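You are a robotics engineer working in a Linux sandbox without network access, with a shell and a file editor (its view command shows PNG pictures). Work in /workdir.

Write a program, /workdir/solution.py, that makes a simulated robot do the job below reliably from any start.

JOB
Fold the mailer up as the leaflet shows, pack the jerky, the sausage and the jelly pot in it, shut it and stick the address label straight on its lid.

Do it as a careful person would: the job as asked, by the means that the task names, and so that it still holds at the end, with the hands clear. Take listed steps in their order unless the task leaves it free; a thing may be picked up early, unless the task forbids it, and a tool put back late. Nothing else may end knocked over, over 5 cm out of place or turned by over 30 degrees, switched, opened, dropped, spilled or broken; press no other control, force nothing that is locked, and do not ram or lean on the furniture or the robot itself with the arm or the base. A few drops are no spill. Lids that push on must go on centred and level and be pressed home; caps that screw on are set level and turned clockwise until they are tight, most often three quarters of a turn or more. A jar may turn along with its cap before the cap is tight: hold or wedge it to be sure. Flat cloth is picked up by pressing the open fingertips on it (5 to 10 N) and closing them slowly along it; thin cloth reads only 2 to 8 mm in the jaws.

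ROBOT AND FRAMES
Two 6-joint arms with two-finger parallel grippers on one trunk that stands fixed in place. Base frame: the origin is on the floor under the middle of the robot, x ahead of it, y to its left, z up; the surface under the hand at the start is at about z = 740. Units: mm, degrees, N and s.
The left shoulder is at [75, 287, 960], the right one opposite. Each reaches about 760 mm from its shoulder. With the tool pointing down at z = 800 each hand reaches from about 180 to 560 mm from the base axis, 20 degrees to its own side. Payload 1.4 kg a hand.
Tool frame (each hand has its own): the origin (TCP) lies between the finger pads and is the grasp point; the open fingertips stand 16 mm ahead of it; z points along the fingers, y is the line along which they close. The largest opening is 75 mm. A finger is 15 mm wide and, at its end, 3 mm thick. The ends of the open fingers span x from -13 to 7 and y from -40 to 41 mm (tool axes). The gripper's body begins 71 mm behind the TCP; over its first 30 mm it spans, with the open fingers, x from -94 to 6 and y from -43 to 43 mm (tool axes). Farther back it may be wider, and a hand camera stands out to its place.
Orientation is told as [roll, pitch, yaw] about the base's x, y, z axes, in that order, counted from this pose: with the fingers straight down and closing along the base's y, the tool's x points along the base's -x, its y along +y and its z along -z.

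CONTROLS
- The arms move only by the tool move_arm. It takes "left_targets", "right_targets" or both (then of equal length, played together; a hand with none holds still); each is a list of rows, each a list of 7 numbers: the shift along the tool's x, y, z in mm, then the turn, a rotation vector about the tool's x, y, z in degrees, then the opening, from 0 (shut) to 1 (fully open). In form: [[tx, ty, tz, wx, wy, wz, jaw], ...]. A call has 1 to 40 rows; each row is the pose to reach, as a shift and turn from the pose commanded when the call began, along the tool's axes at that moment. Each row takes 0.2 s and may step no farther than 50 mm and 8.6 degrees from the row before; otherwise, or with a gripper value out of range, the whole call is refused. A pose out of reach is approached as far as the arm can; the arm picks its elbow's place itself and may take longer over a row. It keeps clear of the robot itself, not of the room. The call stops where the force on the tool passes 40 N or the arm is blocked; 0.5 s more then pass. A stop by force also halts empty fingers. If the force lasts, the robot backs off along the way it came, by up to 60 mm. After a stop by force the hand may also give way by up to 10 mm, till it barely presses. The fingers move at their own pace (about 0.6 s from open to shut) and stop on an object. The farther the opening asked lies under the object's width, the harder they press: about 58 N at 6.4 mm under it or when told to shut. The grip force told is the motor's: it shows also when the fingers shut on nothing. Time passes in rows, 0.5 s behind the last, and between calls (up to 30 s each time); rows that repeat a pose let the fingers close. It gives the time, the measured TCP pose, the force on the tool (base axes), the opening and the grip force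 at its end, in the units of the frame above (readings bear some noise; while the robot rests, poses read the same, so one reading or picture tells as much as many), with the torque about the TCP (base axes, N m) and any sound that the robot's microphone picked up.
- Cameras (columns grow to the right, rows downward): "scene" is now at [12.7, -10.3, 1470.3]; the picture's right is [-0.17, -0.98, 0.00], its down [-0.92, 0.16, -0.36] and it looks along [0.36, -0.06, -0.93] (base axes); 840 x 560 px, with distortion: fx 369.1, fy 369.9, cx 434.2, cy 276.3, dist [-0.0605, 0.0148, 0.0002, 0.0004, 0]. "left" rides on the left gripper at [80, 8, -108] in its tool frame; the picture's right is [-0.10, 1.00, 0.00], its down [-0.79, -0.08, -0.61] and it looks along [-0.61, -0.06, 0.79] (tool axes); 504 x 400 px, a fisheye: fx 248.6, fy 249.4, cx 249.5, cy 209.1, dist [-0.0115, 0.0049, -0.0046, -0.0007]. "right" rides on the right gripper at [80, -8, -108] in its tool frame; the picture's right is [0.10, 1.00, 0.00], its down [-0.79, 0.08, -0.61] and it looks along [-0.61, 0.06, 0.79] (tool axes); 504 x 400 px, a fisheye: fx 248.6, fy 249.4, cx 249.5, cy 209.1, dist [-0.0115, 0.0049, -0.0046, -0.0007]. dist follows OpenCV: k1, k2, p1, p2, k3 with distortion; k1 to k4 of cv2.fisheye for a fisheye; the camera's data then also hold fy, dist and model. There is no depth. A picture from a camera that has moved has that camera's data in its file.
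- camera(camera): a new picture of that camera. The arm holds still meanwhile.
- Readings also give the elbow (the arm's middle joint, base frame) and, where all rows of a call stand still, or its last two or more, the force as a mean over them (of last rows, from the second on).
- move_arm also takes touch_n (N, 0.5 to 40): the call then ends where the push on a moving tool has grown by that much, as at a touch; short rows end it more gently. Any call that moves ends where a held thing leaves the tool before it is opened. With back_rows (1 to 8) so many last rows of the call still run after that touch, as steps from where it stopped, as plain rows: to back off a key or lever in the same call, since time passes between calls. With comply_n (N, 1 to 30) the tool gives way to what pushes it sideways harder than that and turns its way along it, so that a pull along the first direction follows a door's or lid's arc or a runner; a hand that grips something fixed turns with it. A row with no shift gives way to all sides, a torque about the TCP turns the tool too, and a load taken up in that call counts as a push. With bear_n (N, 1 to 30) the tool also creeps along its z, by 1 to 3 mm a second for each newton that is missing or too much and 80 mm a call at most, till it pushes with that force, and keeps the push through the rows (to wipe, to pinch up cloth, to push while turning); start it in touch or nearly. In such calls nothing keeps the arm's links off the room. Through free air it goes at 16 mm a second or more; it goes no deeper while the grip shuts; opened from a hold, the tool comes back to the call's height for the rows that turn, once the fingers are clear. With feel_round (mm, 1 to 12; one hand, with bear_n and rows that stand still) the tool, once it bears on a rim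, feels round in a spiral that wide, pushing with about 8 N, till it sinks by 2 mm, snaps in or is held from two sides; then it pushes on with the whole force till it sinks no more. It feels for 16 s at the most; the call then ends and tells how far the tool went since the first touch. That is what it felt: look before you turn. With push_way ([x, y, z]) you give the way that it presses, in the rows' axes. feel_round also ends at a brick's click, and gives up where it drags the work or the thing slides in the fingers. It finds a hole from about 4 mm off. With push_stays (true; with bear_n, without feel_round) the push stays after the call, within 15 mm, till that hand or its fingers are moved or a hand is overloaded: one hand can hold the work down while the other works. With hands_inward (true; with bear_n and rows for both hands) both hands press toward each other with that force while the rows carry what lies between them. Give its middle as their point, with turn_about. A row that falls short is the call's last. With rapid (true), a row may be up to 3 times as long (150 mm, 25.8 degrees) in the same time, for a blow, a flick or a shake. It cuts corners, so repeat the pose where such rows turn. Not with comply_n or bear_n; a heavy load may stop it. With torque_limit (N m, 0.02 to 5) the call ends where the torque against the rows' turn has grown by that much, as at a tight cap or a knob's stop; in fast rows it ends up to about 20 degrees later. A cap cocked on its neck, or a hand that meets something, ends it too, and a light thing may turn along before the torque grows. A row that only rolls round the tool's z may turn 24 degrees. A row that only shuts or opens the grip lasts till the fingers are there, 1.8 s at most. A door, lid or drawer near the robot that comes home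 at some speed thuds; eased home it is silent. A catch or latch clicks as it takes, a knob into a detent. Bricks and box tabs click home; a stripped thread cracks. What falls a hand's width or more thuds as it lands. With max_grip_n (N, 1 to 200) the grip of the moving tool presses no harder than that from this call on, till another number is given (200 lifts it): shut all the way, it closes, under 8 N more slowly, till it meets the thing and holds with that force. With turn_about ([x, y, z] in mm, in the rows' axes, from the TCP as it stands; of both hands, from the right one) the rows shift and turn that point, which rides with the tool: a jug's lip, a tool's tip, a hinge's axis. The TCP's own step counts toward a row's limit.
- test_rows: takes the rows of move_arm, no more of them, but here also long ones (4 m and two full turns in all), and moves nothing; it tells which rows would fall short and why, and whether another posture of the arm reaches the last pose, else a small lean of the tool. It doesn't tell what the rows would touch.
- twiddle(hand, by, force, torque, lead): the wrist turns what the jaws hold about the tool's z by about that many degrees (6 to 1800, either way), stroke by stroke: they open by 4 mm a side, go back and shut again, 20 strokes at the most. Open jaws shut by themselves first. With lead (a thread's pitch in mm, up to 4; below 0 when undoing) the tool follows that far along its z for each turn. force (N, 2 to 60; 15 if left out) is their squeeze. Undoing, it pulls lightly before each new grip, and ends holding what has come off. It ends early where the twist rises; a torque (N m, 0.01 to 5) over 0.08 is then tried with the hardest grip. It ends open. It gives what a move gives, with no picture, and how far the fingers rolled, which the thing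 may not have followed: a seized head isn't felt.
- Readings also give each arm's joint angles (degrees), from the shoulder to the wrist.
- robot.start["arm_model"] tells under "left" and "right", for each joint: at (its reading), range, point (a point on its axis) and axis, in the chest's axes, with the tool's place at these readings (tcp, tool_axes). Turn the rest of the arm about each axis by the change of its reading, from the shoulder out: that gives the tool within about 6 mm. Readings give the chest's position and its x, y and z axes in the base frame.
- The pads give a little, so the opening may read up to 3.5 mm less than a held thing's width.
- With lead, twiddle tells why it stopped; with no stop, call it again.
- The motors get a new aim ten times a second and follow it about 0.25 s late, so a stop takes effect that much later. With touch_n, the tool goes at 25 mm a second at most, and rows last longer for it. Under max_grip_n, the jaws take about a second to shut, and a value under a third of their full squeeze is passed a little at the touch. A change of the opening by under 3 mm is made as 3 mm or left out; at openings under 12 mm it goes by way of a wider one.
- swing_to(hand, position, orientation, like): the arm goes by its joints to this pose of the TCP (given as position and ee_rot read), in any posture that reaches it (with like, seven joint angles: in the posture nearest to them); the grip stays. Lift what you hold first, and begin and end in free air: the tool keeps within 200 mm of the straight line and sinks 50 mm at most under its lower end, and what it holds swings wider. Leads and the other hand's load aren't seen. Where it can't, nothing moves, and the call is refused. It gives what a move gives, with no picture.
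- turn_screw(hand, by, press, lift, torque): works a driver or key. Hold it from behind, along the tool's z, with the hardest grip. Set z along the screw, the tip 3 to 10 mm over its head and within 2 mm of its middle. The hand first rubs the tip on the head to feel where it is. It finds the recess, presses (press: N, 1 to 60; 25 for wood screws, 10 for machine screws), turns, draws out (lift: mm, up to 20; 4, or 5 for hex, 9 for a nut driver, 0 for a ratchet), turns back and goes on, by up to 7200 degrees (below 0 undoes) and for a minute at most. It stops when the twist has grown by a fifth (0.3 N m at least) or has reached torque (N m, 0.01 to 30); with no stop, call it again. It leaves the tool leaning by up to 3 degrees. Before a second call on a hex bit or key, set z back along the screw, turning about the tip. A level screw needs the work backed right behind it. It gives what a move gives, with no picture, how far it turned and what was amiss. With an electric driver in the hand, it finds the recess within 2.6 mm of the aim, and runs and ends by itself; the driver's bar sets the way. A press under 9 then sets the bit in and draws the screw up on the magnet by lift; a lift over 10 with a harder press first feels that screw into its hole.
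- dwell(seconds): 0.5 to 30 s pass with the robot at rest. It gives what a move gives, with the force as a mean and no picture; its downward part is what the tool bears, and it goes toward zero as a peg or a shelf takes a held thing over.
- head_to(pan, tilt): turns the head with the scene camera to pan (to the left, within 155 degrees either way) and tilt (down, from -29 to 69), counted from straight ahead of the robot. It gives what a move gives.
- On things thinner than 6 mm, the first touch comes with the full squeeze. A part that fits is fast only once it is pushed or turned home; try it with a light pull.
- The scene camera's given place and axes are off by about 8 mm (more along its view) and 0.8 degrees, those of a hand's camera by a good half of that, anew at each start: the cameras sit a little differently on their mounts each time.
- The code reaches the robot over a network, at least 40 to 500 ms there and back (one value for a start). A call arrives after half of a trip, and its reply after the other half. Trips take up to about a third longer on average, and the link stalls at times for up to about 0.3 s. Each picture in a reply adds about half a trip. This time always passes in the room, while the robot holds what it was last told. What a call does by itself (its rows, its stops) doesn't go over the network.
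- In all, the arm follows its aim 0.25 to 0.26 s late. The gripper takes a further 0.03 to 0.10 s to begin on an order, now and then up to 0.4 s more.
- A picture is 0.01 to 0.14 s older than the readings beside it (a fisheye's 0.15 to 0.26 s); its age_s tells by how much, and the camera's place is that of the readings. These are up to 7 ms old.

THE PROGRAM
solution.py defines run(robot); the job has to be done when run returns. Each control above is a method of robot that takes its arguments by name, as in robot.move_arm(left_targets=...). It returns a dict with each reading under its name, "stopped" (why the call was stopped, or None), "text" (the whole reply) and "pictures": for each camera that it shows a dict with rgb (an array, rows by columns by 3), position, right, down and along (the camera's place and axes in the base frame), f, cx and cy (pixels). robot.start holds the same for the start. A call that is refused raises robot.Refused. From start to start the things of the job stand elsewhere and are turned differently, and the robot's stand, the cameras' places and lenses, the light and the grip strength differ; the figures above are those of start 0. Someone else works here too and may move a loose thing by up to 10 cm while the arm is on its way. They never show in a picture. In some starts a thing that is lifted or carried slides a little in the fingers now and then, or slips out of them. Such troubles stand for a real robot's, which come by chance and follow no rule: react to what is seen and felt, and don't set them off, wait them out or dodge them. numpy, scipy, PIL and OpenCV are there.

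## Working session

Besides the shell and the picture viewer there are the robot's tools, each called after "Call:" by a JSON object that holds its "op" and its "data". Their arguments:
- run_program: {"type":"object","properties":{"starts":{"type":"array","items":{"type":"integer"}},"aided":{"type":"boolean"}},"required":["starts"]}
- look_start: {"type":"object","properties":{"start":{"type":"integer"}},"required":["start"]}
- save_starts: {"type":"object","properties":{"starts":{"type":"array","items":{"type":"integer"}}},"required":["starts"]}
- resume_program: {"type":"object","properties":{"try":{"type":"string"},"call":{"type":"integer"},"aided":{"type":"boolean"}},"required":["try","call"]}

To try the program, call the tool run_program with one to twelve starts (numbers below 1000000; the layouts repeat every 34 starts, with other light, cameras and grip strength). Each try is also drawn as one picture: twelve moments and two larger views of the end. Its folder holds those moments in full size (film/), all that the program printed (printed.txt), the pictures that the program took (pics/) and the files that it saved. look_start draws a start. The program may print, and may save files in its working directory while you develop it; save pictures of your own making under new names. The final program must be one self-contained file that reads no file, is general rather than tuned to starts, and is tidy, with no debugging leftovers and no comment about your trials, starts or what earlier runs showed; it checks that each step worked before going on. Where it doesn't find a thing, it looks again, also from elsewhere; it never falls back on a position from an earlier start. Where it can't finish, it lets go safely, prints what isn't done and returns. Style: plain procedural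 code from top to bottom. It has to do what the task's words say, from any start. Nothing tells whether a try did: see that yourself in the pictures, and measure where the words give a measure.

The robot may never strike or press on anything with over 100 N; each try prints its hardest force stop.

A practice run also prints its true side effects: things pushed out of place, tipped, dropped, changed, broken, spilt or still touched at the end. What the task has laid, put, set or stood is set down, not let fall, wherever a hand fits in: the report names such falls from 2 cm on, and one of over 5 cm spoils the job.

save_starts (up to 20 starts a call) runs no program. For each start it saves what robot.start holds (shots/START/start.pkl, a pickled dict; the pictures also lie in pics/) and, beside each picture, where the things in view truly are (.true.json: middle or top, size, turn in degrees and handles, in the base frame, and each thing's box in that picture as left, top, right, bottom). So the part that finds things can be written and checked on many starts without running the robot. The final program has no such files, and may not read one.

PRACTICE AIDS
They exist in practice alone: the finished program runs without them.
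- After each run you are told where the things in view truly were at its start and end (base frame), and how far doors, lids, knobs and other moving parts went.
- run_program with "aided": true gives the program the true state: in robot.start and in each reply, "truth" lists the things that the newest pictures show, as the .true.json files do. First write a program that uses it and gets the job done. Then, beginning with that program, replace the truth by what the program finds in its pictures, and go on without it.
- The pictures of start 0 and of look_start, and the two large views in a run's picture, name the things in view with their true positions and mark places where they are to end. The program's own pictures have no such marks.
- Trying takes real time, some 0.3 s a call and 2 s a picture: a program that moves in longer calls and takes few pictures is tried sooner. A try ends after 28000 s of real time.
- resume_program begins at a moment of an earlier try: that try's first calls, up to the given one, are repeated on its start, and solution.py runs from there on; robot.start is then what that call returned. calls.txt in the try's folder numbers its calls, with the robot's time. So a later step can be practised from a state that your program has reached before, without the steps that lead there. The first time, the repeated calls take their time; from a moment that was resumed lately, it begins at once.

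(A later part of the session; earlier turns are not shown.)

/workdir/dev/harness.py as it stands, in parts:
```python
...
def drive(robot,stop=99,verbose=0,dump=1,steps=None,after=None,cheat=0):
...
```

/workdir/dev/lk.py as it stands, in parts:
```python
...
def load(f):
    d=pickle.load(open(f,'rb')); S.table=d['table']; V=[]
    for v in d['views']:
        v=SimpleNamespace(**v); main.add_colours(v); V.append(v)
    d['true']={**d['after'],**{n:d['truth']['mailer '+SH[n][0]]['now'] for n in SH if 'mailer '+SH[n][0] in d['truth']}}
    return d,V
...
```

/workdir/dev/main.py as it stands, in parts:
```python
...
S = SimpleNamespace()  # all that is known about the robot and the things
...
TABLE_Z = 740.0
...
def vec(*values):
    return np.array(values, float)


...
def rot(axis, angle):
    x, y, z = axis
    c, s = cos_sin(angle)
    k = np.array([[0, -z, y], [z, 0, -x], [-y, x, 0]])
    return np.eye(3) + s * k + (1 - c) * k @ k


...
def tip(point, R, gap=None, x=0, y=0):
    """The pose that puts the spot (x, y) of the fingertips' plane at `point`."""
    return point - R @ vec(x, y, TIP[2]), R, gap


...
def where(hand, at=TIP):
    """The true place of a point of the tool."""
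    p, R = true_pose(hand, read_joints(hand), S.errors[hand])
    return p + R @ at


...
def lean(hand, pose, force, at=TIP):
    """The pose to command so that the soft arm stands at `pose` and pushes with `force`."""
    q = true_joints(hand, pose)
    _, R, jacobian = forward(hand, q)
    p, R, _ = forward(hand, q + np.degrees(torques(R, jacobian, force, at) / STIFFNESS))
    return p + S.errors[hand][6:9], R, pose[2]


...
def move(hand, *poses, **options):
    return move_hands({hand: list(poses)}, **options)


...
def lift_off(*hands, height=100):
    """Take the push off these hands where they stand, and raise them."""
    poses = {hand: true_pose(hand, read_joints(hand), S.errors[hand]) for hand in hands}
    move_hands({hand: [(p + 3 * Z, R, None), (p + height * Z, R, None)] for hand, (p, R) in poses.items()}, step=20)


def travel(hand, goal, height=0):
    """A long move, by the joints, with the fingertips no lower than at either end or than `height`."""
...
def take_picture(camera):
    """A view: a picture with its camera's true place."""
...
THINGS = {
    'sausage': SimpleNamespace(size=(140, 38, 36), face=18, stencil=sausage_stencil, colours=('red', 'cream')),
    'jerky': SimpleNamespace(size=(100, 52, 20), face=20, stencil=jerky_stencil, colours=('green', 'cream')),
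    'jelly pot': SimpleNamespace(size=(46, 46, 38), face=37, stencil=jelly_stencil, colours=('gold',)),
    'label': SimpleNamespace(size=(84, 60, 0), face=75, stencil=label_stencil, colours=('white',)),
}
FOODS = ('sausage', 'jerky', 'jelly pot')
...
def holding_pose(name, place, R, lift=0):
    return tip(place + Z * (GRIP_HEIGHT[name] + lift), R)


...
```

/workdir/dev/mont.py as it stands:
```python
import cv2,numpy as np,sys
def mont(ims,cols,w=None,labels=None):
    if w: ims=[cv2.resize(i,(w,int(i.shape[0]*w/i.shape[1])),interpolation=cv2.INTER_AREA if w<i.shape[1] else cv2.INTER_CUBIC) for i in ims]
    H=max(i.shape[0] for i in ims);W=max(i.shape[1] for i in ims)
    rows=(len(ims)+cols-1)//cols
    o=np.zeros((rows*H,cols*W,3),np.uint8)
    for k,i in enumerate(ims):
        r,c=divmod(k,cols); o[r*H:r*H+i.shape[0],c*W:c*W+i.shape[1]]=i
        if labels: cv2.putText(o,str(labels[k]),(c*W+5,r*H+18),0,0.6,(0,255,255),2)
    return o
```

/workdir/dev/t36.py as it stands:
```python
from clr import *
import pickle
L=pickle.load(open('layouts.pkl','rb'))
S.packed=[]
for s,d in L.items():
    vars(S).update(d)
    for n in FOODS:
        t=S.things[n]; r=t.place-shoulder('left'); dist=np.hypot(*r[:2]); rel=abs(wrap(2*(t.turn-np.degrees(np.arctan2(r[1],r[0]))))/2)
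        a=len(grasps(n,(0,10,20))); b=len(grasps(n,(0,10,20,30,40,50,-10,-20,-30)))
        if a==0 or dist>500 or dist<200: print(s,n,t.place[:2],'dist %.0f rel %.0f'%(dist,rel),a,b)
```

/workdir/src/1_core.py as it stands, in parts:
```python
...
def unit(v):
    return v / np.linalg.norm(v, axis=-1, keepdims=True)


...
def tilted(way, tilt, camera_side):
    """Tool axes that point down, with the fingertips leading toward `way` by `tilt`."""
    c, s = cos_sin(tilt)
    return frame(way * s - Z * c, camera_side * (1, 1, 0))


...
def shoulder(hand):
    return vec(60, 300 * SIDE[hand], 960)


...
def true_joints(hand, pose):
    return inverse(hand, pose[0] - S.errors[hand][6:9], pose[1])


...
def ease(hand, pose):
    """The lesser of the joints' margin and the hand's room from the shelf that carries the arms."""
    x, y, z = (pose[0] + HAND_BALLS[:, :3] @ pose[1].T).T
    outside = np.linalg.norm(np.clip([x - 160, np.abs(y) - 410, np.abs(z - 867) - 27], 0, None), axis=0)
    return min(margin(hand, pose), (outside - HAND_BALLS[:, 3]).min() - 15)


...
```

```bash
cd /workdir; cat src/2_vision.py
```

```text
# ---------------------------------------------------------------- pictures

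def add_colours(view):
    """Measure the picture's colours against the table's."""
    red, green, blue = cv2.split(cv2.GaussianBlur(view.rgb.astype(np.float32), (0, 0), .8) + 1)
    warmth, greenness = np.log(red / blue), np.log(green / np.sqrt(red * blue))
    lit = red + green + blue > 90
    table_warmth = np.percentile(cv2.blur(warmth, (7, 7))[lit], 6)
    view.warmth = (warmth - table_warmth) / .8  # 0 on the table, 1 on card, about 0.4 on grey
    bare = lit & (np.abs(view.warmth) < .1)
    view.greenness = greenness - np.median(greenness[bare])
    view.light = green / np.median(green[bare])
    view.redness = red - np.exp(table_warmth) * blue  # zero on the table, in light or shade
    view.table = (view.warmth < .22) & (np.abs(view.greenness) < .08) & (view.light > .3)
    view.card = (np.abs(view.warmth - 1.1) < .35) & (np.abs(view.greenness) < .09)


def take_picture(camera):
    """A view: a picture with its camera's true place."""
    if camera in SIDE:
        dwell(.5)
    view = SimpleNamespace(**call('camera', camera=camera)['pictures'][camera], camera=camera)
    view.eye = view.read_eye = vec(*view.position)
    view.axes = view.read_axes = np.column_stack([view.right, view.down, view.along])
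    if camera in SIDE:
        p, R = read_pose(camera)
        view.q, view.gap = read_joints(camera), jaw_gap(camera)
        view.read_eye, view.read_axes = R.T @ (view.eye - p), R.T @ view.axes
    add_colours(view)
    return placed(view, S.errors[camera])


def placed(view, errors):
    """The view with its camera where it truly is, given these errors of its mount and arm."""
    p, R = true_pose(view.camera, view.q, errors) if view.camera in SIDE else (np.zeros(3), np.eye(3))
    return SimpleNamespace(**{**vars(view), 'eye': p + R @ (view.read_eye + errors[-6:-3]),
                              'axes': R @ from_turn(errors[-3:]) @ view.read_axes})


def project(view, points):
    x, y, z = np.moveaxis((points - view.eye) @ view.axes, -1, 0)
    k = view.dist
    if view.model == 'fisheye':
        r = np.hypot(x, y) + 1e-9
        angle = np.arctan2(r, z)
        a = np.minimum(angle, 1.4) ** 2
        scale = angle * (1 + a * (k[0] + a * (k[1] + a * (k[2] + a * k[3])))) / r
        u, v = x * scale, y * scale
    else:
        x, y = x / z, y / z
        a = x * x + y * y
        scale = 1 + a * (k[0] + a * (k[1] + a * k[4]))
        u = x * scale + 2 * k[2] * x * y + k[3] * (a + 2 * x * x)
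        v = y * scale + 2 * k[3] * x * y + k[2] * (a + 2 * y * y)
    return np.stack([view.f * u + view.cx, view.fy * v + view.cy], -1)


def sample(image, pixels, outside=0):
    return map_coordinates(image, [pixels[..., 1], pixels[..., 0]], order=1, cval=outside)


def square(half, cell):
    """A level grid of offsets; rows run along y and columns along x."""
    line = np.arange(-round(half / cell), round(half / cell) + 1) * cell
    return np.stack([*np.meshgrid(line, line), np.zeros((len(line),) * 2)], -1)


def draw(shape, polygons):
    mask = np.zeros(shape, np.uint8)
    for polygon in polygons:
        cv2.fillPoly(mask, [np.round(polygon * 16).astype(np.int32)], 1, shift=4)
    return mask


def closed_line(corners, spacing):
    """Points along a polygon, its corners among them."""
    corners = vec(*corners)
    return np.vstack([np.linspace(a, b, int(np.linalg.norm(b - a) / spacing) + 1, endpoint=False)
                      for a, b in zip(corners, np.roll(corners, -1, 0))])


def find_table(view):
    """Note the table's rectangle, short of the leaflet at its back."""
    ground = vec(500, 0, TABLE_Z) + square(800, 5)
    bare = sample(view.table.astype(np.float32), project(view, ground)) > .9
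    bare = cv2.morphologyEx(bare.astype(np.uint8), cv2.MORPH_OPEN, np.ones((5, 5)))
    _, blobs, stats, _ = cv2.connectedComponentsWithStats(bare)
    near = (ground[..., 0] > 100) & (ground[..., 0] < 700)
    points = ground[(blobs > 0) & (stats[blobs, cv2.CC_STAT_AREA] > 1500) & near][:, :2]
    if len(points) < 4000:
        raise Failure('the table is not in sight')
    S.table = SimpleNamespace(front=np.percentile(points[:, 0], .5) + 5, back=750,
                              left=np.percentile(points[:, 1], 99.7), right=np.percentile(points[:, 1], .3))


def over_table(view):
    """The part of the picture that has the table as its background."""
    t = S.table
    rim = closed_line([(t.front, t.left, TABLE_Z), (t.back, t.left, TABLE_Z),
                       (t.back, t.right, TABLE_Z), (t.front, t.right, TABLE_Z)], 20)
    return draw(view.table.shape, [project(view, rim)]) > 0


def match(view, layers, stencil, middle, half, turns, cell, plane=np.eye(3)):
    """The best score, place and turn of a flat stencil laid on a plane through `middle`."""
    reach = 85
    ground = middle + square(half + reach, cell) @ plane.T
    pixels = project(view, ground)
    maps = np.dstack([sample(layer.astype(np.float32), pixels) for layer in layers])
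    offsets, best = square(reach, cell), (-np.inf, middle, 0)
    for turn in turns:
        along, across, _ = np.moveaxis(np.abs(offsets @ rot(Z, turn)), -1, 0)
        weights = np.dstack(stencil(along, across)).astype(np.float32)
        score = cv2.matchTemplate(maps, weights / weights.clip(0).sum(), cv2.TM_CCORR)
        row, column = np.unravel_index(score.argmax(), score.shape)
        if score.max() > best[0]:
            best = score.max(), ground[row + len(offsets) // 2, column + len(offsets) // 2], turn
    return best


def inside(distance):
    """1 within a border and 0 beyond it, with a soft step; `distance` counts outward."""
    return np.clip(.5 - distance / 2, 0, 1)


def jerky_stencil(along, across):
    box, sticker = (inside(np.maximum(along - a, across - b)) for a, b in ((50, 26), (42, 19.5)))
    return box - 1.5 * sticker, .3 * sticker - .6 * (box - sticker)


def sausage_stencil(along, across):
    out = np.hypot(np.maximum(along - 51, 0), across) - 19
    band = inside(along - 28)
    return inside(out) * (2 - 2 * band) - inside(out - 8) * (1 - band), (2 * inside(out) - inside(out - 6)) * band * .5


def jelly_stencil(along, across):
    out = np.hypot(along, across) - 23
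    return [2 * inside(out) - inside(out - 7)]


def label_stencil(along, across):
    out = np.maximum(along - 42, across - 30)
    return [2 * inside(out) - inside(out - 8) - .8 * inside(out + 7)]


# size: length, width, height; face: the height of what its stencil shows
THINGS = {
    'sausage': SimpleNamespace(size=(140, 38, 36), face=18, stencil=sausage_stencil, colours=('red', 'cream')),
    'jerky': SimpleNamespace(size=(100, 52, 20), face=20, stencil=jerky_stencil, colours=('green', 'cream')),
    'jelly pot': SimpleNamespace(size=(46, 46, 38), face=37, stencil=jelly_stencil, colours=('gold',)),
    'label': SimpleNamespace(size=(84, 60, 0), face=75, stencil=label_stencil, colours=('white',)),
}
FOODS = ('sausage', 'jerky', 'jelly pot')


def colour(view, name):
    warmth, greenness, light = view.warmth, view.greenness, view.light
    return {'red': (warmth > .8) & (greenness < -.11),
            'green': (warmth < .85) & (greenness > .12) & (light < 1),
            'gold': (warmth > .75) & (greenness > .06) & (light > .45),
            'cream': (np.abs(warmth - .55) < .25) & (np.abs(greenness) < .12) & (light > .95),
            'white': (np.abs(warmth - .35) < .3) & (light > 1.25)}[name]


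def find_thing(view, name, near, half, raised=0):
    """A food or the label within `half` of a place: its middle at table height and its turn, or None."""
    thing = THINGS[name]
    layers = [colour(view, shade) for shade in thing.colours]
    middle = vec(near[0], near[1], TABLE_Z + raised + thing.face)
    turns = [0] if name == 'jelly pot' else np.arange(-90, 90, 5)
    _, middle, turn = match(view, layers, thing.stencil, middle, half, turns, 3)
    score, middle, turn = match(view, layers, thing.stencil, middle, 6, turn + np.arange(-5, 5.1, .5), 1)
    found = SimpleNamespace(place=vec(*middle[:2], TABLE_Z), turn=turn, score=score)
    return found if score > (.55 if name == 'label' else .4) else None


# ---------------------------------------------------------------- the model of the card

def card_panels():
    """name: (parent, a point of its hinge, the way it reaches out from there, its flat outline)."""
    def mirrored(half):
        return half + [(-x, y) for x, y in half[::-1]]

    panels = {
        'floor': (None, (0, 0), (1, 0), mirrored([(100.9, -61.5), (100.9, 61.5)])),
        'front': ('floor', (0, -61.5), (0, -1), mirrored([(97.5, -61.5), (97.5, -131.3), (11, -131.3), (6, -122.5)])),
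        'back': ('floor', (0, 61.5), (0, 1), mirrored([(97.5, 61.5), (97.5, 130.7)])),
        'lid': ('back', (0, 130.7), (0, 1), mirrored([(90, 130.7), (90, 250)])),
        'flap': ('lid', (0, 250), (0, 1), mirrored([(85, 250), (85, 294), (80, 305), (72, 311), (63, 313.2)])),
    }
    ear = [(97.5, 64.5), (152, 64.5), (156, 69.5), (156, 112.5), (131, 126.5), (97.5, 128.8)]
    wing = [(90, 132.5), (101, 135), (111, 139.5), (120, 146), (131, 156.5), (150, 184), (150, 221.7), (90, 244.5)]
    for side, s in (('left', -1), ('right', 1)):
        for name, parent, hinge, outline in (
                ('front ear', 'front', 97.5, [(x, -y) for x, y in ear]),
                ('back ear', 'back', 97.5, ear),
                ('wing', 'lid', 90, wing),
                ('outer', 'floor', 100.9, [(100.9, -63), (169.7, -63), (169.7, 63), (100.9, 63)]),
                ('top', side + ' outer', 169.7, [(169.7, -59), (176.6, -58.5), (176.6, 58.5), (169.7, 59)]),
                ('inner', side + ' top', 176.6, [(176.6, -58.5), (245.5, -55.6), (245.5, 55.6), (176.6, 58.5)])):
            panels[f'{side} {name}'] = (parent, (s * hinge, 0), (s, 0), [(s * x, y) for x, y in outline])
    return panels


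PANELS = card_panels()
RIMS = {name: closed_line([(x, y, 1.5) for x, y in panel[3]], 7) for name, panel in PANELS.items()}
RIM_ENDS = np.cumsum([len(rim) for rim in RIMS.values()])[:-1]
RIM_NEXT = np.concatenate([np.roll(part, -1) for part in np.split(np.arange(sum(map(len, RIMS.values()))), RIM_ENDS)])
HINGES = list(PANELS)[1:]
LINE_WEIGHT = 2


def card_points(box):
    """The rims of all panels and their normals; box holds x, y, yaw and each hinge's angle."""
    frames = {'floor': (rot(Z, box['yaw']), vec(box['x'], box['y'], TABLE_Z))}
    for name in HINGES:
        parent, hinge, (dx, dy), _ = PANELS[name]
        (R, p), fold, hinge = frames[parent], rot((dy, -dx, 0), box[name]), vec(*hinge, 1.5)
        frames[name] = R @ fold, p + R @ (hinge - fold @ hinge)
    return (np.vstack([RIMS[name] @ R.T + p for name, (R, p) in frames.items()]),
            np.vstack([np.tile(R[:, 2], (len(RIMS[name]), 1)) for name, (R, _) in frames.items()]))


def silhouette(view, points):
    return draw(view.table.shape, np.split(project(view, points), RIM_ENDS))


def box_point(x, y, z):
    return vec(S.box['x'], S.box['y'], TABLE_Z) + box_way(x, y, z)


def box_way(x, y, z):
    return rot(Z, S.box['yaw']) @ vec(x, y, z)


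def in_box(point):
    return (point - box_point(0, 0, 0)) @ rot(Z, S.box['yaw'])


def card_evidence(view):
    """1 where the picture shows card, -1 where it shows the table."""
    return (view.card & over_table(view)).astype(np.float32) - view.table


def best_shift(evidence, mask, reach):
    """The score of the best shift of a mask over the evidence, and that shift in pixels."""
    padded = cv2.copyMakeBorder(evidence, reach, reach, reach, reach, cv2.BORDER_CONSTANT)
    score = cv2.matchTemplate(padded, mask.astype(np.float32), cv2.TM_CCORR)
    _, best, _, shift = cv2.minMaxLoc(score)
    return best, vec(*shift) - reach


def search_box(view, turns, reach):
    """Shift and turn the whole model to where it covers the card in the scene picture best."""
    evidence, tries = card_evidence(view), []
    for turn in turns:
        box = {**S.box, 'yaw': wrap(S.box['yaw'] + turn)}
        tries.append((*best_shift(evidence, silhouette(view, card_points(box)[0]), reach), box))
    _, shift, S.box = max(tries, key=lambda item: item[0])
    ground = box_point(0, 0, 0) + square(3 * reach, 2).reshape(-1, 3)
    miss = project(view, ground) - project(view, box_point(0, 0, 0)) - shift
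    S.box['x'], S.box['y'], _ = ground[np.argmin(np.hypot(*miss.T))]


def rim_edges(view, box, reach):
    """Where the card's outline against the table is seen, within `reach` pixels of the model's.

    Gives the rim points concerned, their face (+-1.5 mm), their outward normals in the picture
    and the seen edge's coordinate along each normal.
    """
    points, normals = card_points(box)
    mask = (silhouette(view, points + 1.5 * normals) | silhouette(view, points - 1.5 * normals)).astype(np.float32)
    middles = (points + points[RIM_NEXT]) / 2
    pixels = project(view, middles)
    across = unit((project(view, points[RIM_NEXT]) - project(view, points)) @ [[0, 1], [-1, 0]] + 1e-9)
    index, outward = np.tile(np.arange(len(points)), 2), np.vstack([across, -across])
    thick = (project(view, middles + 1.5 * normals) - pixels)[index]
    face = np.sign((thick * outward).sum(1))
    pixels = pixels[index] + face[:, None] * thick
    free = sum(sample(mask, pixels + k * outward, 1) for k in (2, 4)) < .05
    index, outward, face, pixels = index[free], outward[free], face[free], pixels[free]

    offsets = np.arange(-reach - 4, reach + 4.1, .5)
    scan = pixels[:, None] + offsets[:, None] * outward[:, None]
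    warmth, redness = sample(view.warmth, scan, .5), sample(view.redness, scan)
    card_to_table = (np.minimum(warmth[:, :-14], warmth[:, 2:-12]) > .72) & \
                    (np.maximum(warmth[:, 12:-2], warmth[:, 14:]) < .27)
    fall, offsets = redness[:, 5:-9] - redness[:, 9:-5], offsets[8:-8]
    before, here, after = fall[:, :-2], fall[:, 1:-1], fall[:, 2:]
    peak = card_to_table[:, 1:-1] & (here >= before) & (here > after)
    exact = offsets + .25 * (before - after) / np.minimum(before - 2 * here + after, -1e-6)
    nearest = np.argmin(np.where(peak, np.abs(offsets), np.inf), 1)
    seen = (pixels * outward).sum(1) + exact[np.arange(len(index)), nearest]
    found = peak.any(1)
    return SimpleNamespace(index=index[found], face=1.5 * face[found], outward=outward[found], seen=seen[found])


def edge_misses(view, edges, points, normals):
    spots = (points[edges.index] + points[RIM_NEXT[edges.index]]) / 2 + edges.face[:, None] * normals[edges.index]
    return (project(view, spots) * edges.outward).sum(1) - edges.seen


def solve(misses, x, mean, spread, scale, rounds=2):
    """Gauss-Newton steps on misses (pixels), shy of those beyond `scale`, with a prior on x."""
    for _ in range(rounds):
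        miss = misses(x)
        slope = np.column_stack([misses(x + .01 * d) - miss for d in np.diag(spread)]) / .01
        weight = .25 / (1 + (miss / scale) ** 2)
        normal = slope.T @ (slope * weight[:, None]) + np.eye(len(x))
        x = x - spread * np.linalg.solve(normal, slope.T @ (weight * miss) + (x - mean) / spread)
    return x


def fit_edges(model, mean, spread, reaches):
    """Fit x, where model(x) gives a box and views, to the card's outline; gives x and the edges used."""
    x = mean
    for reach in reaches:
        box, views = model(x)
        edges = [rim_edges(view, box, reach) for view in views]

        def misses(trial):
            trial_box, trial_views = model(trial)
            card = card_points(trial_box)
            return np.concatenate([edge_misses(view, part, *card) for view, part in zip(trial_views, edges)])

        x = solve(misses, x, mean, spread, reach / 4)
    return x, edges


def fit_box(views, loose=()):
    """Bring the model in line with the views; `loose` names the hinges that may have moved far."""
    names = ['x', 'y', 'yaw'] + HINGES
    spread = vec(10, 10, 5, *(.1 if name in S.fixed else 15 if name in loose else 1 if abs(S.box[name]) < 5 else 4
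                              for name in HINGES))
    x, edges = fit_edges(lambda x: (dict(zip(names, x)), views), vec(*(S.box[name] for name in names)),
                         spread, (10, 6, 3, 3))
    S.box = dict(zip(names, x))
    return edges


def disagreement(view):
    """The share of the card in the picture that the model does not account for, either way."""
    evidence, mask = card_evidence(view), silhouette(view, card_points(S.box)[0])
    wrong = np.where(mask > 0, evidence < 0, evidence > 0).astype(np.uint8)
    wrong = cv2.erode(wrong, np.ones((3, 3))) & cv2.dilate(mask, np.ones((41, 41)))
    return wrong.sum() / max(1, (mask * np.abs(evidence)).sum())


def line_evidence(view):
    """Positive along cut edges and borders of the card, slightly negative on its smooth faces."""
    known = (view.card | view.table).astype(np.uint8)
    known = cv2.erode(cv2.morphologyEx(known, cv2.MORPH_CLOSE, np.ones((5, 5))), np.ones((5, 5)))
    shade = np.log(view.light)
    slope = cv2.GaussianBlur(np.hypot(*np.gradient(shade)), (0, 0), 1)
    plain = np.median(slope[view.card]) if view.card.any() else 0
    return (np.clip((slope - plain) / .04, 0, 1) - .15).astype(np.float32) * known


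def sketch(view, points):
    """The model's picture: 1 on its panels, 2 on the rims that are in sight."""
    image, rims = np.zeros(view.table.shape, np.uint8), np.split(points, RIM_ENDS)
    pixels = np.split(np.round(16 * project(view, points)).astype(np.int32), RIM_ENDS)
    depth = [np.linalg.norm(rim.mean(0) - view.eye) + 1000 * (rim[:, 2].max() < TABLE_Z + 8) for rim in rims]
    for index in np.argsort(depth)[::-1]:
        cv2.fillPoly(image, [pixels[index]], 1, shift=4)
        cv2.polylines(image, [pixels[index]], True, 2, 2, shift=4)
    return image


def scan_hinges(views, ranges):
    """Try each of these hinges through its range and keep the angle that fits the pictures best."""
    evidence = [(card_evidence(view), LINE_WEIGHT * line_evidence(view)) for view in views] if ranges else []

    def score(angles):
        points = card_points({**S.box, **angles})[0]
        total = -sum(abs(angle - ranges[name][0]) for name, angle in angles.items())
        for view, (card, lines) in zip(views, evidence):
            image = sketch(view, points)
            total += card[image > 0].sum() * .3 + lines[image == 2].sum()
        return total

    if 'flap' in ranges:  # the lid and its flap can only be told together
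        S.box.update(max(({'lid': lid, 'flap': flap} for lid in np.arange(*ranges['lid'][1:], 7.)
                          for flap in np.arange(*ranges['flap'][1:], 13.)), key=score))
    for name, (_, low, high) in ranges.items():
        S.box.update(max(({name: angle} for angle in np.arange(low, high + 1, 4.)), key=score))
    for reach, step in ((12, 3), (3, 1)):
        for name in ranges:
            S.box.update(max(({name: S.box[name] + change} for change in range(-reach, reach + 1, step)), key=score))


def look(*hands, **ranges):
    """Update the model from the scene camera and these hands' cameras.

    Each range is (expected, lowest, highest) for a hinge that was just worked on.
    """
    views = [take_picture(camera) for camera in ('scene', *hands)]
    ranges = {name.replace('_', ' '): limits for name, limits in ranges.items() if name.replace('_', ' ') not in S.fixed}
    S.box.update({name: limits[0] for name, limits in ranges.items()})
    start, fits = S.box.copy(), []
    searches = ((), 0), ((-10, -5, 0, 5, 10), 25), (range(-60, 61, 5), 90), (range(0, 360, 6), 130)
    for turns, reach in searches[:3] if S.fixed else searches:
        if reach:
            S.box = start.copy()
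            search_box(views[0], turns, reach)
        for _ in range(2 if ranges else 1):
            scan_hinges(views, ranges)
            fit_box(views, ranges)
        fits.append((disagreement(views[0]) + .004 * len(fits), S.box))
        if fits[-1][0] < .02 + .004 * len(fits):
            break
    S.box = min(fits, key=lambda fit: fit[0])[1]
    return views


# ---------------------------------------------------------------- calibration

SCENE_SPREAD = vec(10, 10, 12, .8, .8, .8)
# For the left hand, mirrored for the right: fingertips, bearing and size of the tilt, camera's bearing.
CALIBRATION_POSES = (((400, 190, 880), -90, 10, 100), ((380, 60, 870), -90, 45, 90), ((470, 110, 890), -10, 40, 100),
                     ((400, 120, 870), -90, 45, 180), ((340, 40, 900), 0, 5, 170), ((450, -60, 880), -30, 40, 200),
                     ((350, 130, 890), 160, 10, 130))


def find_blank():
    """Find the table and the flat blank, and fit the scene camera's place to its outline."""
    view = take_picture('scene')
    find_table(view)
    S.box = {'x': 400, 'y': -50, 'yaw': 0, **dict.fromkeys(HINGES, 0)}
    for turns, reach in ((range(0, 360, 10), 170), (range(0, 360, 6), 60), (range(-12, 13, 2), 30)):
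        search_box(view, turns, reach)

    def model(x):
        return {**S.box, 'x': x[0], 'y': x[1], 'yaw': x[2]}, [placed(view, x[3:])]

    x, (edges,) = fit_edges(model, np.r_[S.box['x'], S.box['y'], S.box['yaw'], S.errors['scene']],
                            np.r_[30, 30, 10, SCENE_SPREAD], (12, 8, 5, 3, 3))
    S.box, (view,) = model(x)
    S.errors['scene'] = x[3:]
    return (view, edges) if len(edges.seen) > 100 and disagreement(view) < .05 else None


def outline_in_hand_view(view):
    """The blank's edges in a picture whose camera is some degrees off its reading."""
    _, shift = best_shift(card_evidence(view), silhouette(view, card_points(S.box)[0]), 45)
    guess = np.r_[0, 0, 0, view.axes @ np.degrees(vec(shift[1], -shift[0], 0) / view.f)]

    def model(x):
        return S.box, [SimpleNamespace(**{**vars(view), 'eye': view.eye + x[:3], 'axes': from_turn(x[3:]) @ view.axes})]

    return fit_edges(model, guess, vec(8, 8, 8, 3, 3, 3), (25, 15, 8, 4, 3))[1][0]


def fingertips_in(views):
    """Pairs of a corner of an open fingertip, in the tool's frame, and the pixel that shows it."""
    first, pairs = views[0], []
    for s in (1, -1):
        corner = vec(7, s * (first.gap / 2 + 1.2), TIP[2])
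        expected = project(SimpleNamespace(**{**vars(first), 'eye': first.read_eye, 'axes': first.read_axes}), corner)
        pixels = expected + square(22, .25)[..., :2]
        patches = [sample(view.light, pixels) for view in views]
        shade = np.mean([patch / np.percentile(patch, 70) for patch in patches], 0)
        dark = (shade < (np.percentile(shade, 4) + np.percentile(shade, 70)) / 2).astype(np.uint8)
        blobs = cv2.connectedComponents(dark)[1]
        finger = pixels[blobs == np.bincount(blobs[-1], dark[-1]).argmax()]
        end = finger[finger[:, 1] < finger[:, 1].min() + 2]
        if np.ptp(end[:, 0]) < 9:
            pairs.append((corner, vec(end[:, 0].mean(), end[:, 1].min())))
    return pairs


def adjust(sightings):
    """Fit the blank's place and the errors of all cameras and arms to the sightings together."""
    fingertips = {hand: fingertips_in([view for view, _ in sightings if view.camera == hand]) for hand in SIDE}

    def unpack(x):
        return {**S.box, 'x': x[0], 'y': x[1], 'yaw': x[2]}, {'scene': x[3:9], 'left': x[9:24], 'right': x[24:]}

    def misses(x):
        box, errors = unpack(x)
        card, parts = card_points(box), []
        for view, edges in sightings:
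            view = placed(view, errors[view.camera])
            parts.append(edge_misses(view, edges, *card))
            if view.camera in SIDE:
                p, R = true_pose(view.camera, view.q, errors[view.camera])
                parts += [2 * (project(view, p + R @ corner) - pixel) for corner, pixel in fingertips[view.camera]]
        return np.concatenate(parts)

    mean = np.r_[S.box['x'], S.box['y'], S.box['yaw'], np.zeros(36)]
    x = np.r_[mean[:3], S.errors['scene'], np.zeros(30)]
    for scale in (100, 5, 1.5):
        x = solve(misses, x, mean, np.r_[30, 30, 10, SCENE_SPREAD, ARM_SPREAD, ARM_SPREAD], scale)
    S.box, S.errors = unpack(x)
    return np.median(np.abs(misses(x)))


def calibrate():
    """Show the flat blank to each hand's camera from several sides."""
    for pan, tilt in ((0, 62), (-8, 66), (8, 58)):
        call('head_to', pan=pan, tilt=tilt)
        S.errors = {'scene': np.zeros(6), 'left': np.zeros(15), 'right': np.zeros(15)}
        park('left', 'right')
        sightings = [find_blank()]
        if not sightings[0]:
            continue
        for hand, s in SIDE.items():
            for point, bearing, lead, camera_side in CALIBRATION_POSES:
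                R = tilted(rot(Z, s * bearing) @ X, lead, rot(Z, s * camera_side) @ X)
                travel(hand, tip(vec(1, s, 1) * point, R, OPEN))
                view = take_picture(hand)
                sightings.append((view, outline_in_hand_view(view)))
            park(hand)
        before = box_point(0, 250, 0), box_point(0, -130, 0)
        look()
        undisturbed = np.abs(np.subtract(before, (box_point(0, 250, 0), box_point(0, -130, 0)))).max() < 3
        if undisturbed and adjust(sightings) < .8:
            return
    raise Failure('the flat blank was not found, or the cameras could not be calibrated on it')
```

```bash
cd /workdir/dev; cat clr.py; cat > t37.py <<'E'
from clr import *
import pickle,glob,os
fs=sorted(glob.glob('ck2/*.pkl'),key=os.path.getmtime)
for f in fs[-3:]:
    a,b=pickle.load(open(f,'rb')); print(f,b['k'],b['n'])
vars(S).update(a)
name='jerky'
thing = S.things[name]; print(thing)
way = unit(vec(450, 380, TABLE_Z) - thing.place)
top = thing.place - 12 * way + THINGS[name].size[2] * Z
outward = unit((thing.place - shoulder('left')) * (1, 1, 0))
for tilt in range(-30,81,10):
    R=tilted(outward,tilt,-outward); print(tilt,ease('left',tip(top,R)),true_joints('left',tip(top,R)), ease('left',tip(top+50*Z,R)))
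    R=tilted(outward,tilt,outward); print('   ',tilt,ease('left',tip(top,R)),true_joints('left',tip(top,R)), ease('left',tip(top+50*Z,R)))
E
python t37.py; ls ../runs/087_start22/pics | tail -30
```

```text
import sys; sys.path.insert(0,'/workdir/dev')
from main import *
import main
from scipy.spatial import cKDTree
np.set_printoptions(precision=1,suppress=True,linewidth=200)
S.errors={'scene':np.zeros(6),'left':np.zeros(15),'right':np.zeros(15)}
def fill(outline,c=3):
    o=np.array(outline,np.float32); g=np.mgrid[o[:,0].min():o[:,0].max()+.1:c,o[:,1].min():o[:,1].max()+.1:c].reshape(2,-1).T
    g=g[[cv2.pointPolygonTest(o,tuple(map(float,p)),False)>=0 for p in g]]
    return np.vstack([np.c_[g,np.full(len(g),1.5)],closed_line([(x,y,1.5) for x,y in outline],c)])
FACE={n:fill(p[3]) for n,p in PANELS.items()}
def frames(box):
    F={'floor':(rot(Z,box['yaw']),vec(box['x'],box['y'],TABLE_Z))}
    for name in HINGES:
        parent,hinge,(dx,dy),_=PANELS[name]; (R,p),fold,hinge=F[parent],rot((dy,-dx,0),box[name]),vec(*hinge,1.5)
        F[name]=R@fold,p+R@(hinge-fold@hinge)
    return F
class Card:
    def __init__(s,box,skip=()):
        F=frames(box); N=[n for n in F if n not in skip]; s.P=np.vstack([FACE[n]@F[n][0].T+F[n][1] for n in N]); s.n=np.concatenate([[n]*len(FACE[n]) for n in N]); s.t=cKDTree(s.P)
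    def clear(s,pose,dmin=14):
        H=hand_points(pose[2] or 0); H=H[16-H[:,2]>=dmin]; W=pose[0]+H@pose[1].T; d,i=s.t.query(W,distance_upper_bound=40); d=np.minimum(d-1.5,38); dt=W[:,2]-TABLE_Z
        k=np.argmin(np.minimum(d,dt)); return min(d[k],dt[k]),('table' if dt[k]<d[k] else s.n[min(i[k],len(s.n)-1)]),H[k].round()
_c={}
def hand_points(gap):
    gap=round(gap/4)*4
    if gap in _c: return _c[gap]
    P=[]
    for d in np.r_[0:40:4,40:88:6]:
        x0=np.interp(d,[0,20,40,60,76,87],[-6,-21,-38,-55,-94,-94]); x1=7+3*min(d/60,1); t=np.interp(d,[0,30,87],[3,8,30])
        for s in(1,-1):
            for x in np.linspace(x0,x1,int((x1-x0)/5)+2): P.append((x,s*(gap/2+t*np.interp(x,[x0,x0*.5,7],[.6,1,1])),16-d)); P.append((x,s*gap/2,16-d))
    for z in(-71,-85,-101):
        for x in np.arange(-94,7,10):
            for y in np.arange(-60,61,10):
                if z==-71 or abs(y)==60 or x in(-94,6): P.append((x,y,z))
    for z in range(-105,-230,-12):
        for a in range(0,360,24): P.append((-44+33*cos_sin(a)[0],33*cos_sin(a)[1],z))
    for x in range(10,75,8): P.append((x,0,-105))
    for a in(-1,0,1):
        for b in(-1,0,1):
            for c in(-1,0,1): P.append((90+17*a,18*b,-118+17*c))
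    _c[gap]=np.array(P,float); return _c[gap]
def setbox(x=385,y=-30,yaw=-90,**k):
    S.box={'x':x,'y':y,'yaw':yaw,**dict.fromkeys(HINGES,0),**{n.replace('_',' '):v for n,v in k.items()}}; return S.box
ck2/841.4_1446.3_1028.8_-61.7_-12.4.pkl 9 461
ck2/926.0_1684.1_956.6_-106.9_52.4.pkl 10 517
ck2/966.5_1685.6_957.2_-107.0_52.3.pkl 11 538
namespace(place=array([688., 131., 740.]), turn=np.float64(-61.5), score=np.float32(0.543991))
-30 -26.862028935584853 [ 15.8  89.6  13.8 106.7  89.6   0.6] -26.862028935584853
    -30 -61.32094934340864 [  15.8   86.    13.8  110.2   89.6 -179.3] -61.32094934340864
-20 -26.862028935584853 [15.8 87.6 13.8 98.6 89.7  0.7] -26.862028935584853
    -20 -61.22789620671293 [  15.9   84.8   13.8  101.5   89.7 -179.2] -61.22789620671293
-10 -26.862028935584853 [15.8 86.  13.8 90.3 89.9  0.7] -26.862028935584853
    -10 -61.149266494993356 [  15.9   84.    13.8   92.2   89.8 -179.1] -61.149266494993356
0 -26.862028935584853 [15.9 84.7 13.8 81.5 90.   0.8] -26.862028935584853
    0 -61.08990263004944 [  16.    83.9   13.8   82.3   90.  -179.1] -61.08990263004944
10 -26.862028935584853 [15.9 84.  13.8 72.2 90.1  0.8] -26.862028935584853
    10 -61.05524622800266 [  16.    84.7   13.8   71.6   90.2 -179.1] -61.05524622800266
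20 -26.862028935584853 [15.9 83.9 13.8 62.3 90.3  0.8] -26.862028935584853
    20 -61.05095848436463 [  16.1   72.2   42.7   45.    90.3 -179.1] -61.05095848436463
30 -26.862028935584853 [16.  84.7 13.8 51.5 90.5  0.8] -26.862028935584853
    30 -61.0822401845916 [  16.1   63.3   67.    19.7   90.5 -179.1] -61.0822401845916
40 3.918141578640139 [16.  71.5 44.5 24.  90.6  0.7] -1.1185333613833137
    40 -61.15284190210525 [  16.2   60.8   80.9   -1.7   90.7 -179.2] -61.15284190210525
50 27.2293020652116 [16.1 63.1 67.9 -0.9 90.8  0.7] 25.659848903003123
    50 -61.26388319112422 [  16.2   62.1   89.3  -21.4   90.9 -179.3] -61.26388319112422
60 40.83080026120459 [ 16.1  60.8  81.5 -22.2  90.9   0.5] 40.96768907892958
    60 -61.41277415961386 [  16.2   66.6   93.   -39.6   91.  -179.4] -61.41277415961386
70 43.73181520965113 [ 16.2  62.3  89.6 -41.9  91.1   0.4] 49.8566241754275
    70 -61.5926665737787 [  16.3   73.6   92.1  -55.7   91.1 -179.6] -61.5926665737787
80 25.63366642901036 [ 16.2  67.   93.  -60.   91.1   0.2] 30.939047664563248
    80 -61.79282236809098 [  16.3   82.2   86.6  -68.8   91.2 -179.8] -61.79282236809098
571_left.json
571_left.png
587_scene.json
587_scene.png
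589_left.json
589_left.png
595_left.json
595_left.png
597_scene.json
597_scene.png
603_left.json
603_left.png
605_scene.json
605_scene.png
611_left.json
611_left.png
613_scene.json
613_scene.png
619_left.json
619_left.png
621_scene.json
621_scene.png
627_left.json
627_left.png
629_scene.json
629_scene.png
635_left.json
635_left.png
637_scene.json
637_scene.png
```

```bash
cd /workdir; cat > solution.py <<'E'
import sys; sys.path.insert(0,'/workdir/dev')
from harness import *
from harness import drive
import main
def t():
    name='jerky'; thing = S.things[name]
    way = unit(vec(450, 380, TABLE_Z) - thing.place)
    top = thing.place - 12 * way + THINGS[name].size[2] * Z
    outward = unit((thing.place - shoulder('left')) * (1, 1, 0))
    R = tilted(outward, 50, -outward)
    def pr(): print('   at',where('left')-top,_f('left'), where('left',vec(90,0,-118))[2]-740); take_picture('scene')
    travel('left', tip(top + 50 * Z, R, 0), 100); pr()
    move('left', tip(top + 8 * Z, R), step=10); pr()
    move('left',lean('left', tip(top, R, x=6), -4.5 * Z), step=10); pr(); take_picture('left')
    for d in (20,45,70,95):
        move('left', lean('left', tip(top + d * way, R, x=6), 2 * way - 4.5 * Z), step=8); pr()
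    lift_off('left', height=70)
import harness
_f=harness._felt
def run(robot): drive(robot,stop=11,after=t,verbose=1)
E
```

```text
(no output)
```

Call:
{"op": "resume_program", "data": {"try": "087_start22", "call": 538, "aided": true}}

```text
start 22: the program ran to its end; ended at 986 s after 17 calls; force stops 0; side effects: none; picture: runs/088_start22/film.png
truly, at the start (base frame, mm): mailer middle [369.0, -66.0, 741.0], turned -97.0 degrees; jerky middle [688.0, 123.0, 750.0], turned 118.0 degrees; mailer inside top [373.0, -67.0, 743.0], turned -97.0 degrees; sausage middle [394.0, 423.0, 758.0], turned -101.0 degrees; jelly pot middle [535.0, 221.0, 759.0], turned 132.0 degrees; address label middle [440.0, -423.0, 815.0], turned -92.0 degrees; mailer front wall middle [274.0, -55.0, 741.0], turned to 0.0 degrees (shut 90.0, open 0.0); mailer right front ear middle [260.0, -180.0, 741.0], turned to -0.0 degrees (shut 90.0, open 0.0); mailer right outer wall middle [353.0, -201.0, 741.0], turned to 0.0 degrees (shut 90.0, open 0.0); mailer right wall top middle [349.0, -239.0, 741.0], turned to 0.0 degrees (shut 90.0, open 0.0); mailer back wall middle [464.0, -78.0, 741.0], turned to -0.0 degrees (shut 90.0, open 0.0); mailer left front ear middle [290.0, 69.0, 741.0], turned to -0.0 degrees (shut 90.0, open 0.0); mailer right back ear middle [448.0, -202.0, 741.0], turned to 0.0 degrees (shut 90.0, open 0.0); mailer left outer wall middle [385.0, 68.0, 741.0], turned to 0.0 degrees (shut 90.0, open 0.0); mailer left inner wall middle [394.0, 143.0, 741.0], turned to 0.0 degrees (shut 90.0, open 0.0); mailer right inner wall middle [344.0, -276.0, 741.0], turned to 0.0 degrees (shut 90.0, open 0.0)
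truly, at the end (base frame, mm): mailer middle [389.0, -35.0, 741.0], turned -96.0 degrees; jerky middle [688.0, 123.0, 750.0], turned 117.0 degrees; mailer inside top [393.0, -35.0, 743.0], turned -96.0 degrees; sausage middle [430.0, -39.0, 761.0], turned 84.0 degrees; jelly pot middle [550.0, 299.0, 759.0], turned 131.0 degrees; address label middle [440.0, -423.0, 815.0], turned -92.0 degrees; mailer left lid wing middle [486.0, 72.0, 866.0], turned to 1.4 degrees (shut 90.0, open 0.0); mailer left wall top middle [399.0, 63.0, 810.0], turned to 91.4 degrees (shut 90.0, open 0.0); mailer left outer wall middle [399.0, 66.0, 776.0], turned to 89.6 degrees (shut 90.0, open 0.0); mailer left inner wall middle [399.0, 59.0, 776.0], turned to 88.0 degrees (shut 90.0, open 0.0); label feeder middle [481.0, -424.0, 777.0], turned -92.0 degrees; mailer right lid wing middle [462.0, -158.0, 867.0], turned to 5.2 degrees (shut 90.0, open 0.0); mailer lid middle [475.0, -43.0, 866.0], turned to -22.4 degrees (shut 90.0, open 0.0); mailer back wall middle [451.0, -41.0, 776.0], turned to 89.1 degrees (shut 90.0, open 0.0); mailer tuck flap middle [512.0, -47.0, 949.0], turned to -1.3 degrees (shut 90.0, open 0.0); mailer right wall top middle [380.0, -132.0, 811.0], turned to 89.1 degrees (shut 90.0, open 0.0)
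truly, parts that move: mailer front wall turns from 90 (shut) to 0 (open) degrees: 0 at the start, 0 to 89.6 on the way, 89.6 at the end; mailer right front ear turns from 90 (shut) to 0 (open) degrees: -0 at the start, -0 to 89.5 on the way, 89.5 at the end; mailer right outer wall turns from 90 (shut) to 0 (open) degrees: 0 at the start, 0 to 89.6 on the way, 89.6 at the end; mailer right wall top turns from 90 (shut) to 0 (open) degrees: 0 at the start, 0 to 89.2 on the way, 89.1 at the end; mailer back wall turns from 90 (shut) to 0 (open) degrees: -0 at the start, -0 to 89.1 on the way, 89.1 at the end; mailer left front ear turns from 90 (shut) to 0 (open) degrees: -0 at the start, -0 to 90 on the way, 89.5 at the end; mailer right back ear turns from 90 (shut) to 0 (open) degrees: 0 at the start, 0 to 89.5 on the way, 89.5 at the end; mailer left outer wall turns from 90 (shut) to 0 (open) degrees: 0 at the start, 0 to 90.4 on the way, 89.6 at the end
checkpoint 2.5 11 538
11@538 real 26s
```

```bash
cd /workdir; cat runs/088_start22/log.txt; ls runs/088_start22/pics | tail; cat dev/v.py | head -20
```

```text
  539   l[-180 290  73]g0
   at [ 1.4  0.3 52.9] [ 0.7 -0.1 -0.6] 89.33850030772567
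  541   l[-180 289  32]g0
   at [ 0.1  0.3 12. ] [ 1.8 -0.5 -1.6] 49.023422993952295
  543   l[-179 287  19]g0
   at [-2.1 -0.1 -1.1] [ 0.9 -0.4 -4.7] 39.80987454175397
  547   l[-200 273  19]g0
   at [-14.4  21.9  -1.4] [-0.7  0.2 -4.7] 39.652682595490546
  549   l[-217 254  19]g0
   at [-31.4  40.5  -0.6] [-0.2 -0.2 -5. ] 40.71903505598743
  551   l[-231 224  1]g0
   at [-59.8  57.2 -18.6] [-2.7  1.1 -0.8] 30.262112762151787
  553   l[-244 205  1]g0
   at [-77.5  71.9 -19.2] [-2.9  1.5  0.1] 30.50811280648395
  555   l[-244 202  65]g0
600_left.json
600_left.png
602_scene.json
602_scene.png
604_scene.json
604_scene.png
606_scene.json
606_scene.png
608_scene.json
608_scene.png
#!/usr/bin/env python3
"""v.py [run] [-c cam] [-n last n] [-s start idx] [-w width] [-k cols] [--crop x0,y0,x1,y1 (scene)]"""
import sys,glob,argparse,os;sys.path.insert(0,'/workdir/dev')
from mont import *
a=argparse.ArgumentParser();a.add_argument('run',nargs='?');a.add_argument('-c',default='');a.add_argument('-n',type=int,default=6);a.add_argument('-w',type=int,default=600);a.add_argument('-k',type=int,default=3);a.add_argument('--crop',default='220,90,640,400');a.add_argument('-i');a.add_argument('-o',default='a');a.add_argument('-f',action='store_true')
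a=a.parse_args()
ds=sorted(glob.glob('/workdir/runs/*'),key=lambda d:(int(os.path.basename(d).split('_')[0]),d))
d=[x for x in ds if os.path.basename(x).startswith(a.run)][-1] if a.run else ds[-1]
fs=sorted(glob.glob(d+('/film/*' if a.f else f'/pics/*{a.c}')+'.png'),key=lambda f:int(os.path.basename(f).split('_')[0]))
print(d,' '.join(os.path.basename(f)[:-4].replace('scene','s').replace('left','l').replace('right','r').replace('_','') for f in fs[-60:]))
if a.i: ids=[int(x) for x in a.i.split(',')]; fs=[f for f in fs if int(os.path.basename(f).split('_')[0]) in ids]
else: fs=fs[-a.n:]
x0,y0,x1,y1=map(int,a.crop.split(','))
ims=[]
for f in fs:
    im=cv2.imread(f)
    im=im[y0:y1,x0:x1] if im.shape[1]>600 else im[::-1,::-1]
    g=np.log(.45)/np.log(np.clip(np.median(im)/255,.1,.8)); ims.append((255*(im/255.)**min(1,g)).astype(np.uint8))
cv2.imwrite(f'/workdir/dev/{a.o}.png',mont(ims,min(a.k,len(ims)),a.w,[os.path.basename(f)[:-4] for f in fs]))
```

```bash
cd /workdir/dev; cat ed.py; cat > t38.py <<'E'
from clr import *
import pickle
L=pickle.load(open('layouts.pkl','rb'))
S.packed=[]
def opts(name):
    thing=S.things[name]; L_,W,_=THINGS[name].size; o=[]
    for off in (-1,0,1):
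        place=thing.place+off*(L_-W)/2*1.2*(rot(Z,thing.turn)@X)
        for flip in (0,180):
            for skew in (-20,-10,0,10,20):
                way=rot(Z,thing.turn+flip+skew)@X
                for tilt in range(-30,56,5):
                    R=tilted(-way,tilt,way)
                    e=min(ease('left',holding_pose(name,place,R,l)) for l in (0,40))
                    o.append((10*min(e,4)-abs(skew)-abs(tilt)/3,round(e,1),off,flip,skew,tilt))
    return sorted(o)[::-1][:3]
for s in (22,2):
    vars(S).update(L[s]); print(s,S.things['jerky'],opts('jerky'))
    print({n:(S.things[n].place[:2],S.things[n].turn) for n in FOODS})
E
python t38.py; python t36.py
```

```text
def sub(f,a,b,n=1):
    f='/workdir/src/'+f; s=open(f).read(); assert s.count(a)>=1,(f,a); assert n==0 or s.count(a)==1,('many',a); open(f,'w').write(s.replace(a,b))
def between(f,a,b,new):
    f='/workdir/src/'+f; s=open(f).read(); i=s.index(a); j=s.index(b,i+1) if b else len(s); open(f,'w').write(s[:i]+new+s[j:])
22 namespace(place=array([688., 123., 740.]), turn=118.0) [(21.666666666666668, np.float64(7.8), 1, 0, 0, 55), (np.float64(14.378805232274274), np.float64(3.9), 1, 0, 10, 45), (13.333333333333332, np.float64(14.9), 1, 0, 10, 50)]
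{'sausage': (array([394., 423.]), -101.0), 'jerky': (array([688., 123.]), 118.0), 'jelly pot': (array([535., 221.]), 132.0)}
2 namespace(place=array([579.,  72., 740.]), turn=-138.0) [(30.0, np.float64(4.8), 1, 180, 0, -30), (25.0, np.float64(5.5), 1, 0, 0, 45), (25.0, np.float64(4.2), 1, 180, -10, -15)]
{'sausage': (array([290., 355.]), 121.0), 'jerky': (array([579.,  72.]), -138.0), 'jelly pot': (array([540., 296.]), 165.0)}
0 sausage [240. 272.] dist 182 rel 82 3 8
1 jerky [589. 204.] dist 538 rel 65 0 4
2 jerky [579.  72.] dist 567 rel 66 0 0
3 sausage [257.  82.] dist 294 rel 26 0 2
6 jerky [618. 131.] dist 583 rel 36 0 2
6 jelly pot [629. 286.] dist 569 rel 55 0 18
7 jerky [254. 141.] dist 251 rel 8 0 2
9 jerky [211. 412.] dist 188 rel 54 0 3
12 jerky [659. 124.] dist 624 rel 35 0 1
16 jerky [623. 322.] dist 563 rel 11 0 3
16 jelly pot [588. 184.] dist 541 rel 84 2 24
17 jerky [565. 290.] dist 505 rel 34 1 4
20 jerky [577. 229.] dist 522 rel 44 1 4
22 jerky [688. 123.] dist 652 rel 46 0 0
23 jerky [650. 417.] dist 601 rel 41 0 2
25 jerky [567. 161.] dist 526 rel 6 1 4
27 jerky [581. 316.] dist 521 rel 24 1 4
28 jerky [257. 279.] dist 198 rel 75 6 11
29 sausage [537. 462.] dist 504 rel 5 1 4
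30 jelly pot [234. 243.] dist 183 rel 84 1 19
33 sausage [249. 366.] dist 200 rel 2 0 2
```

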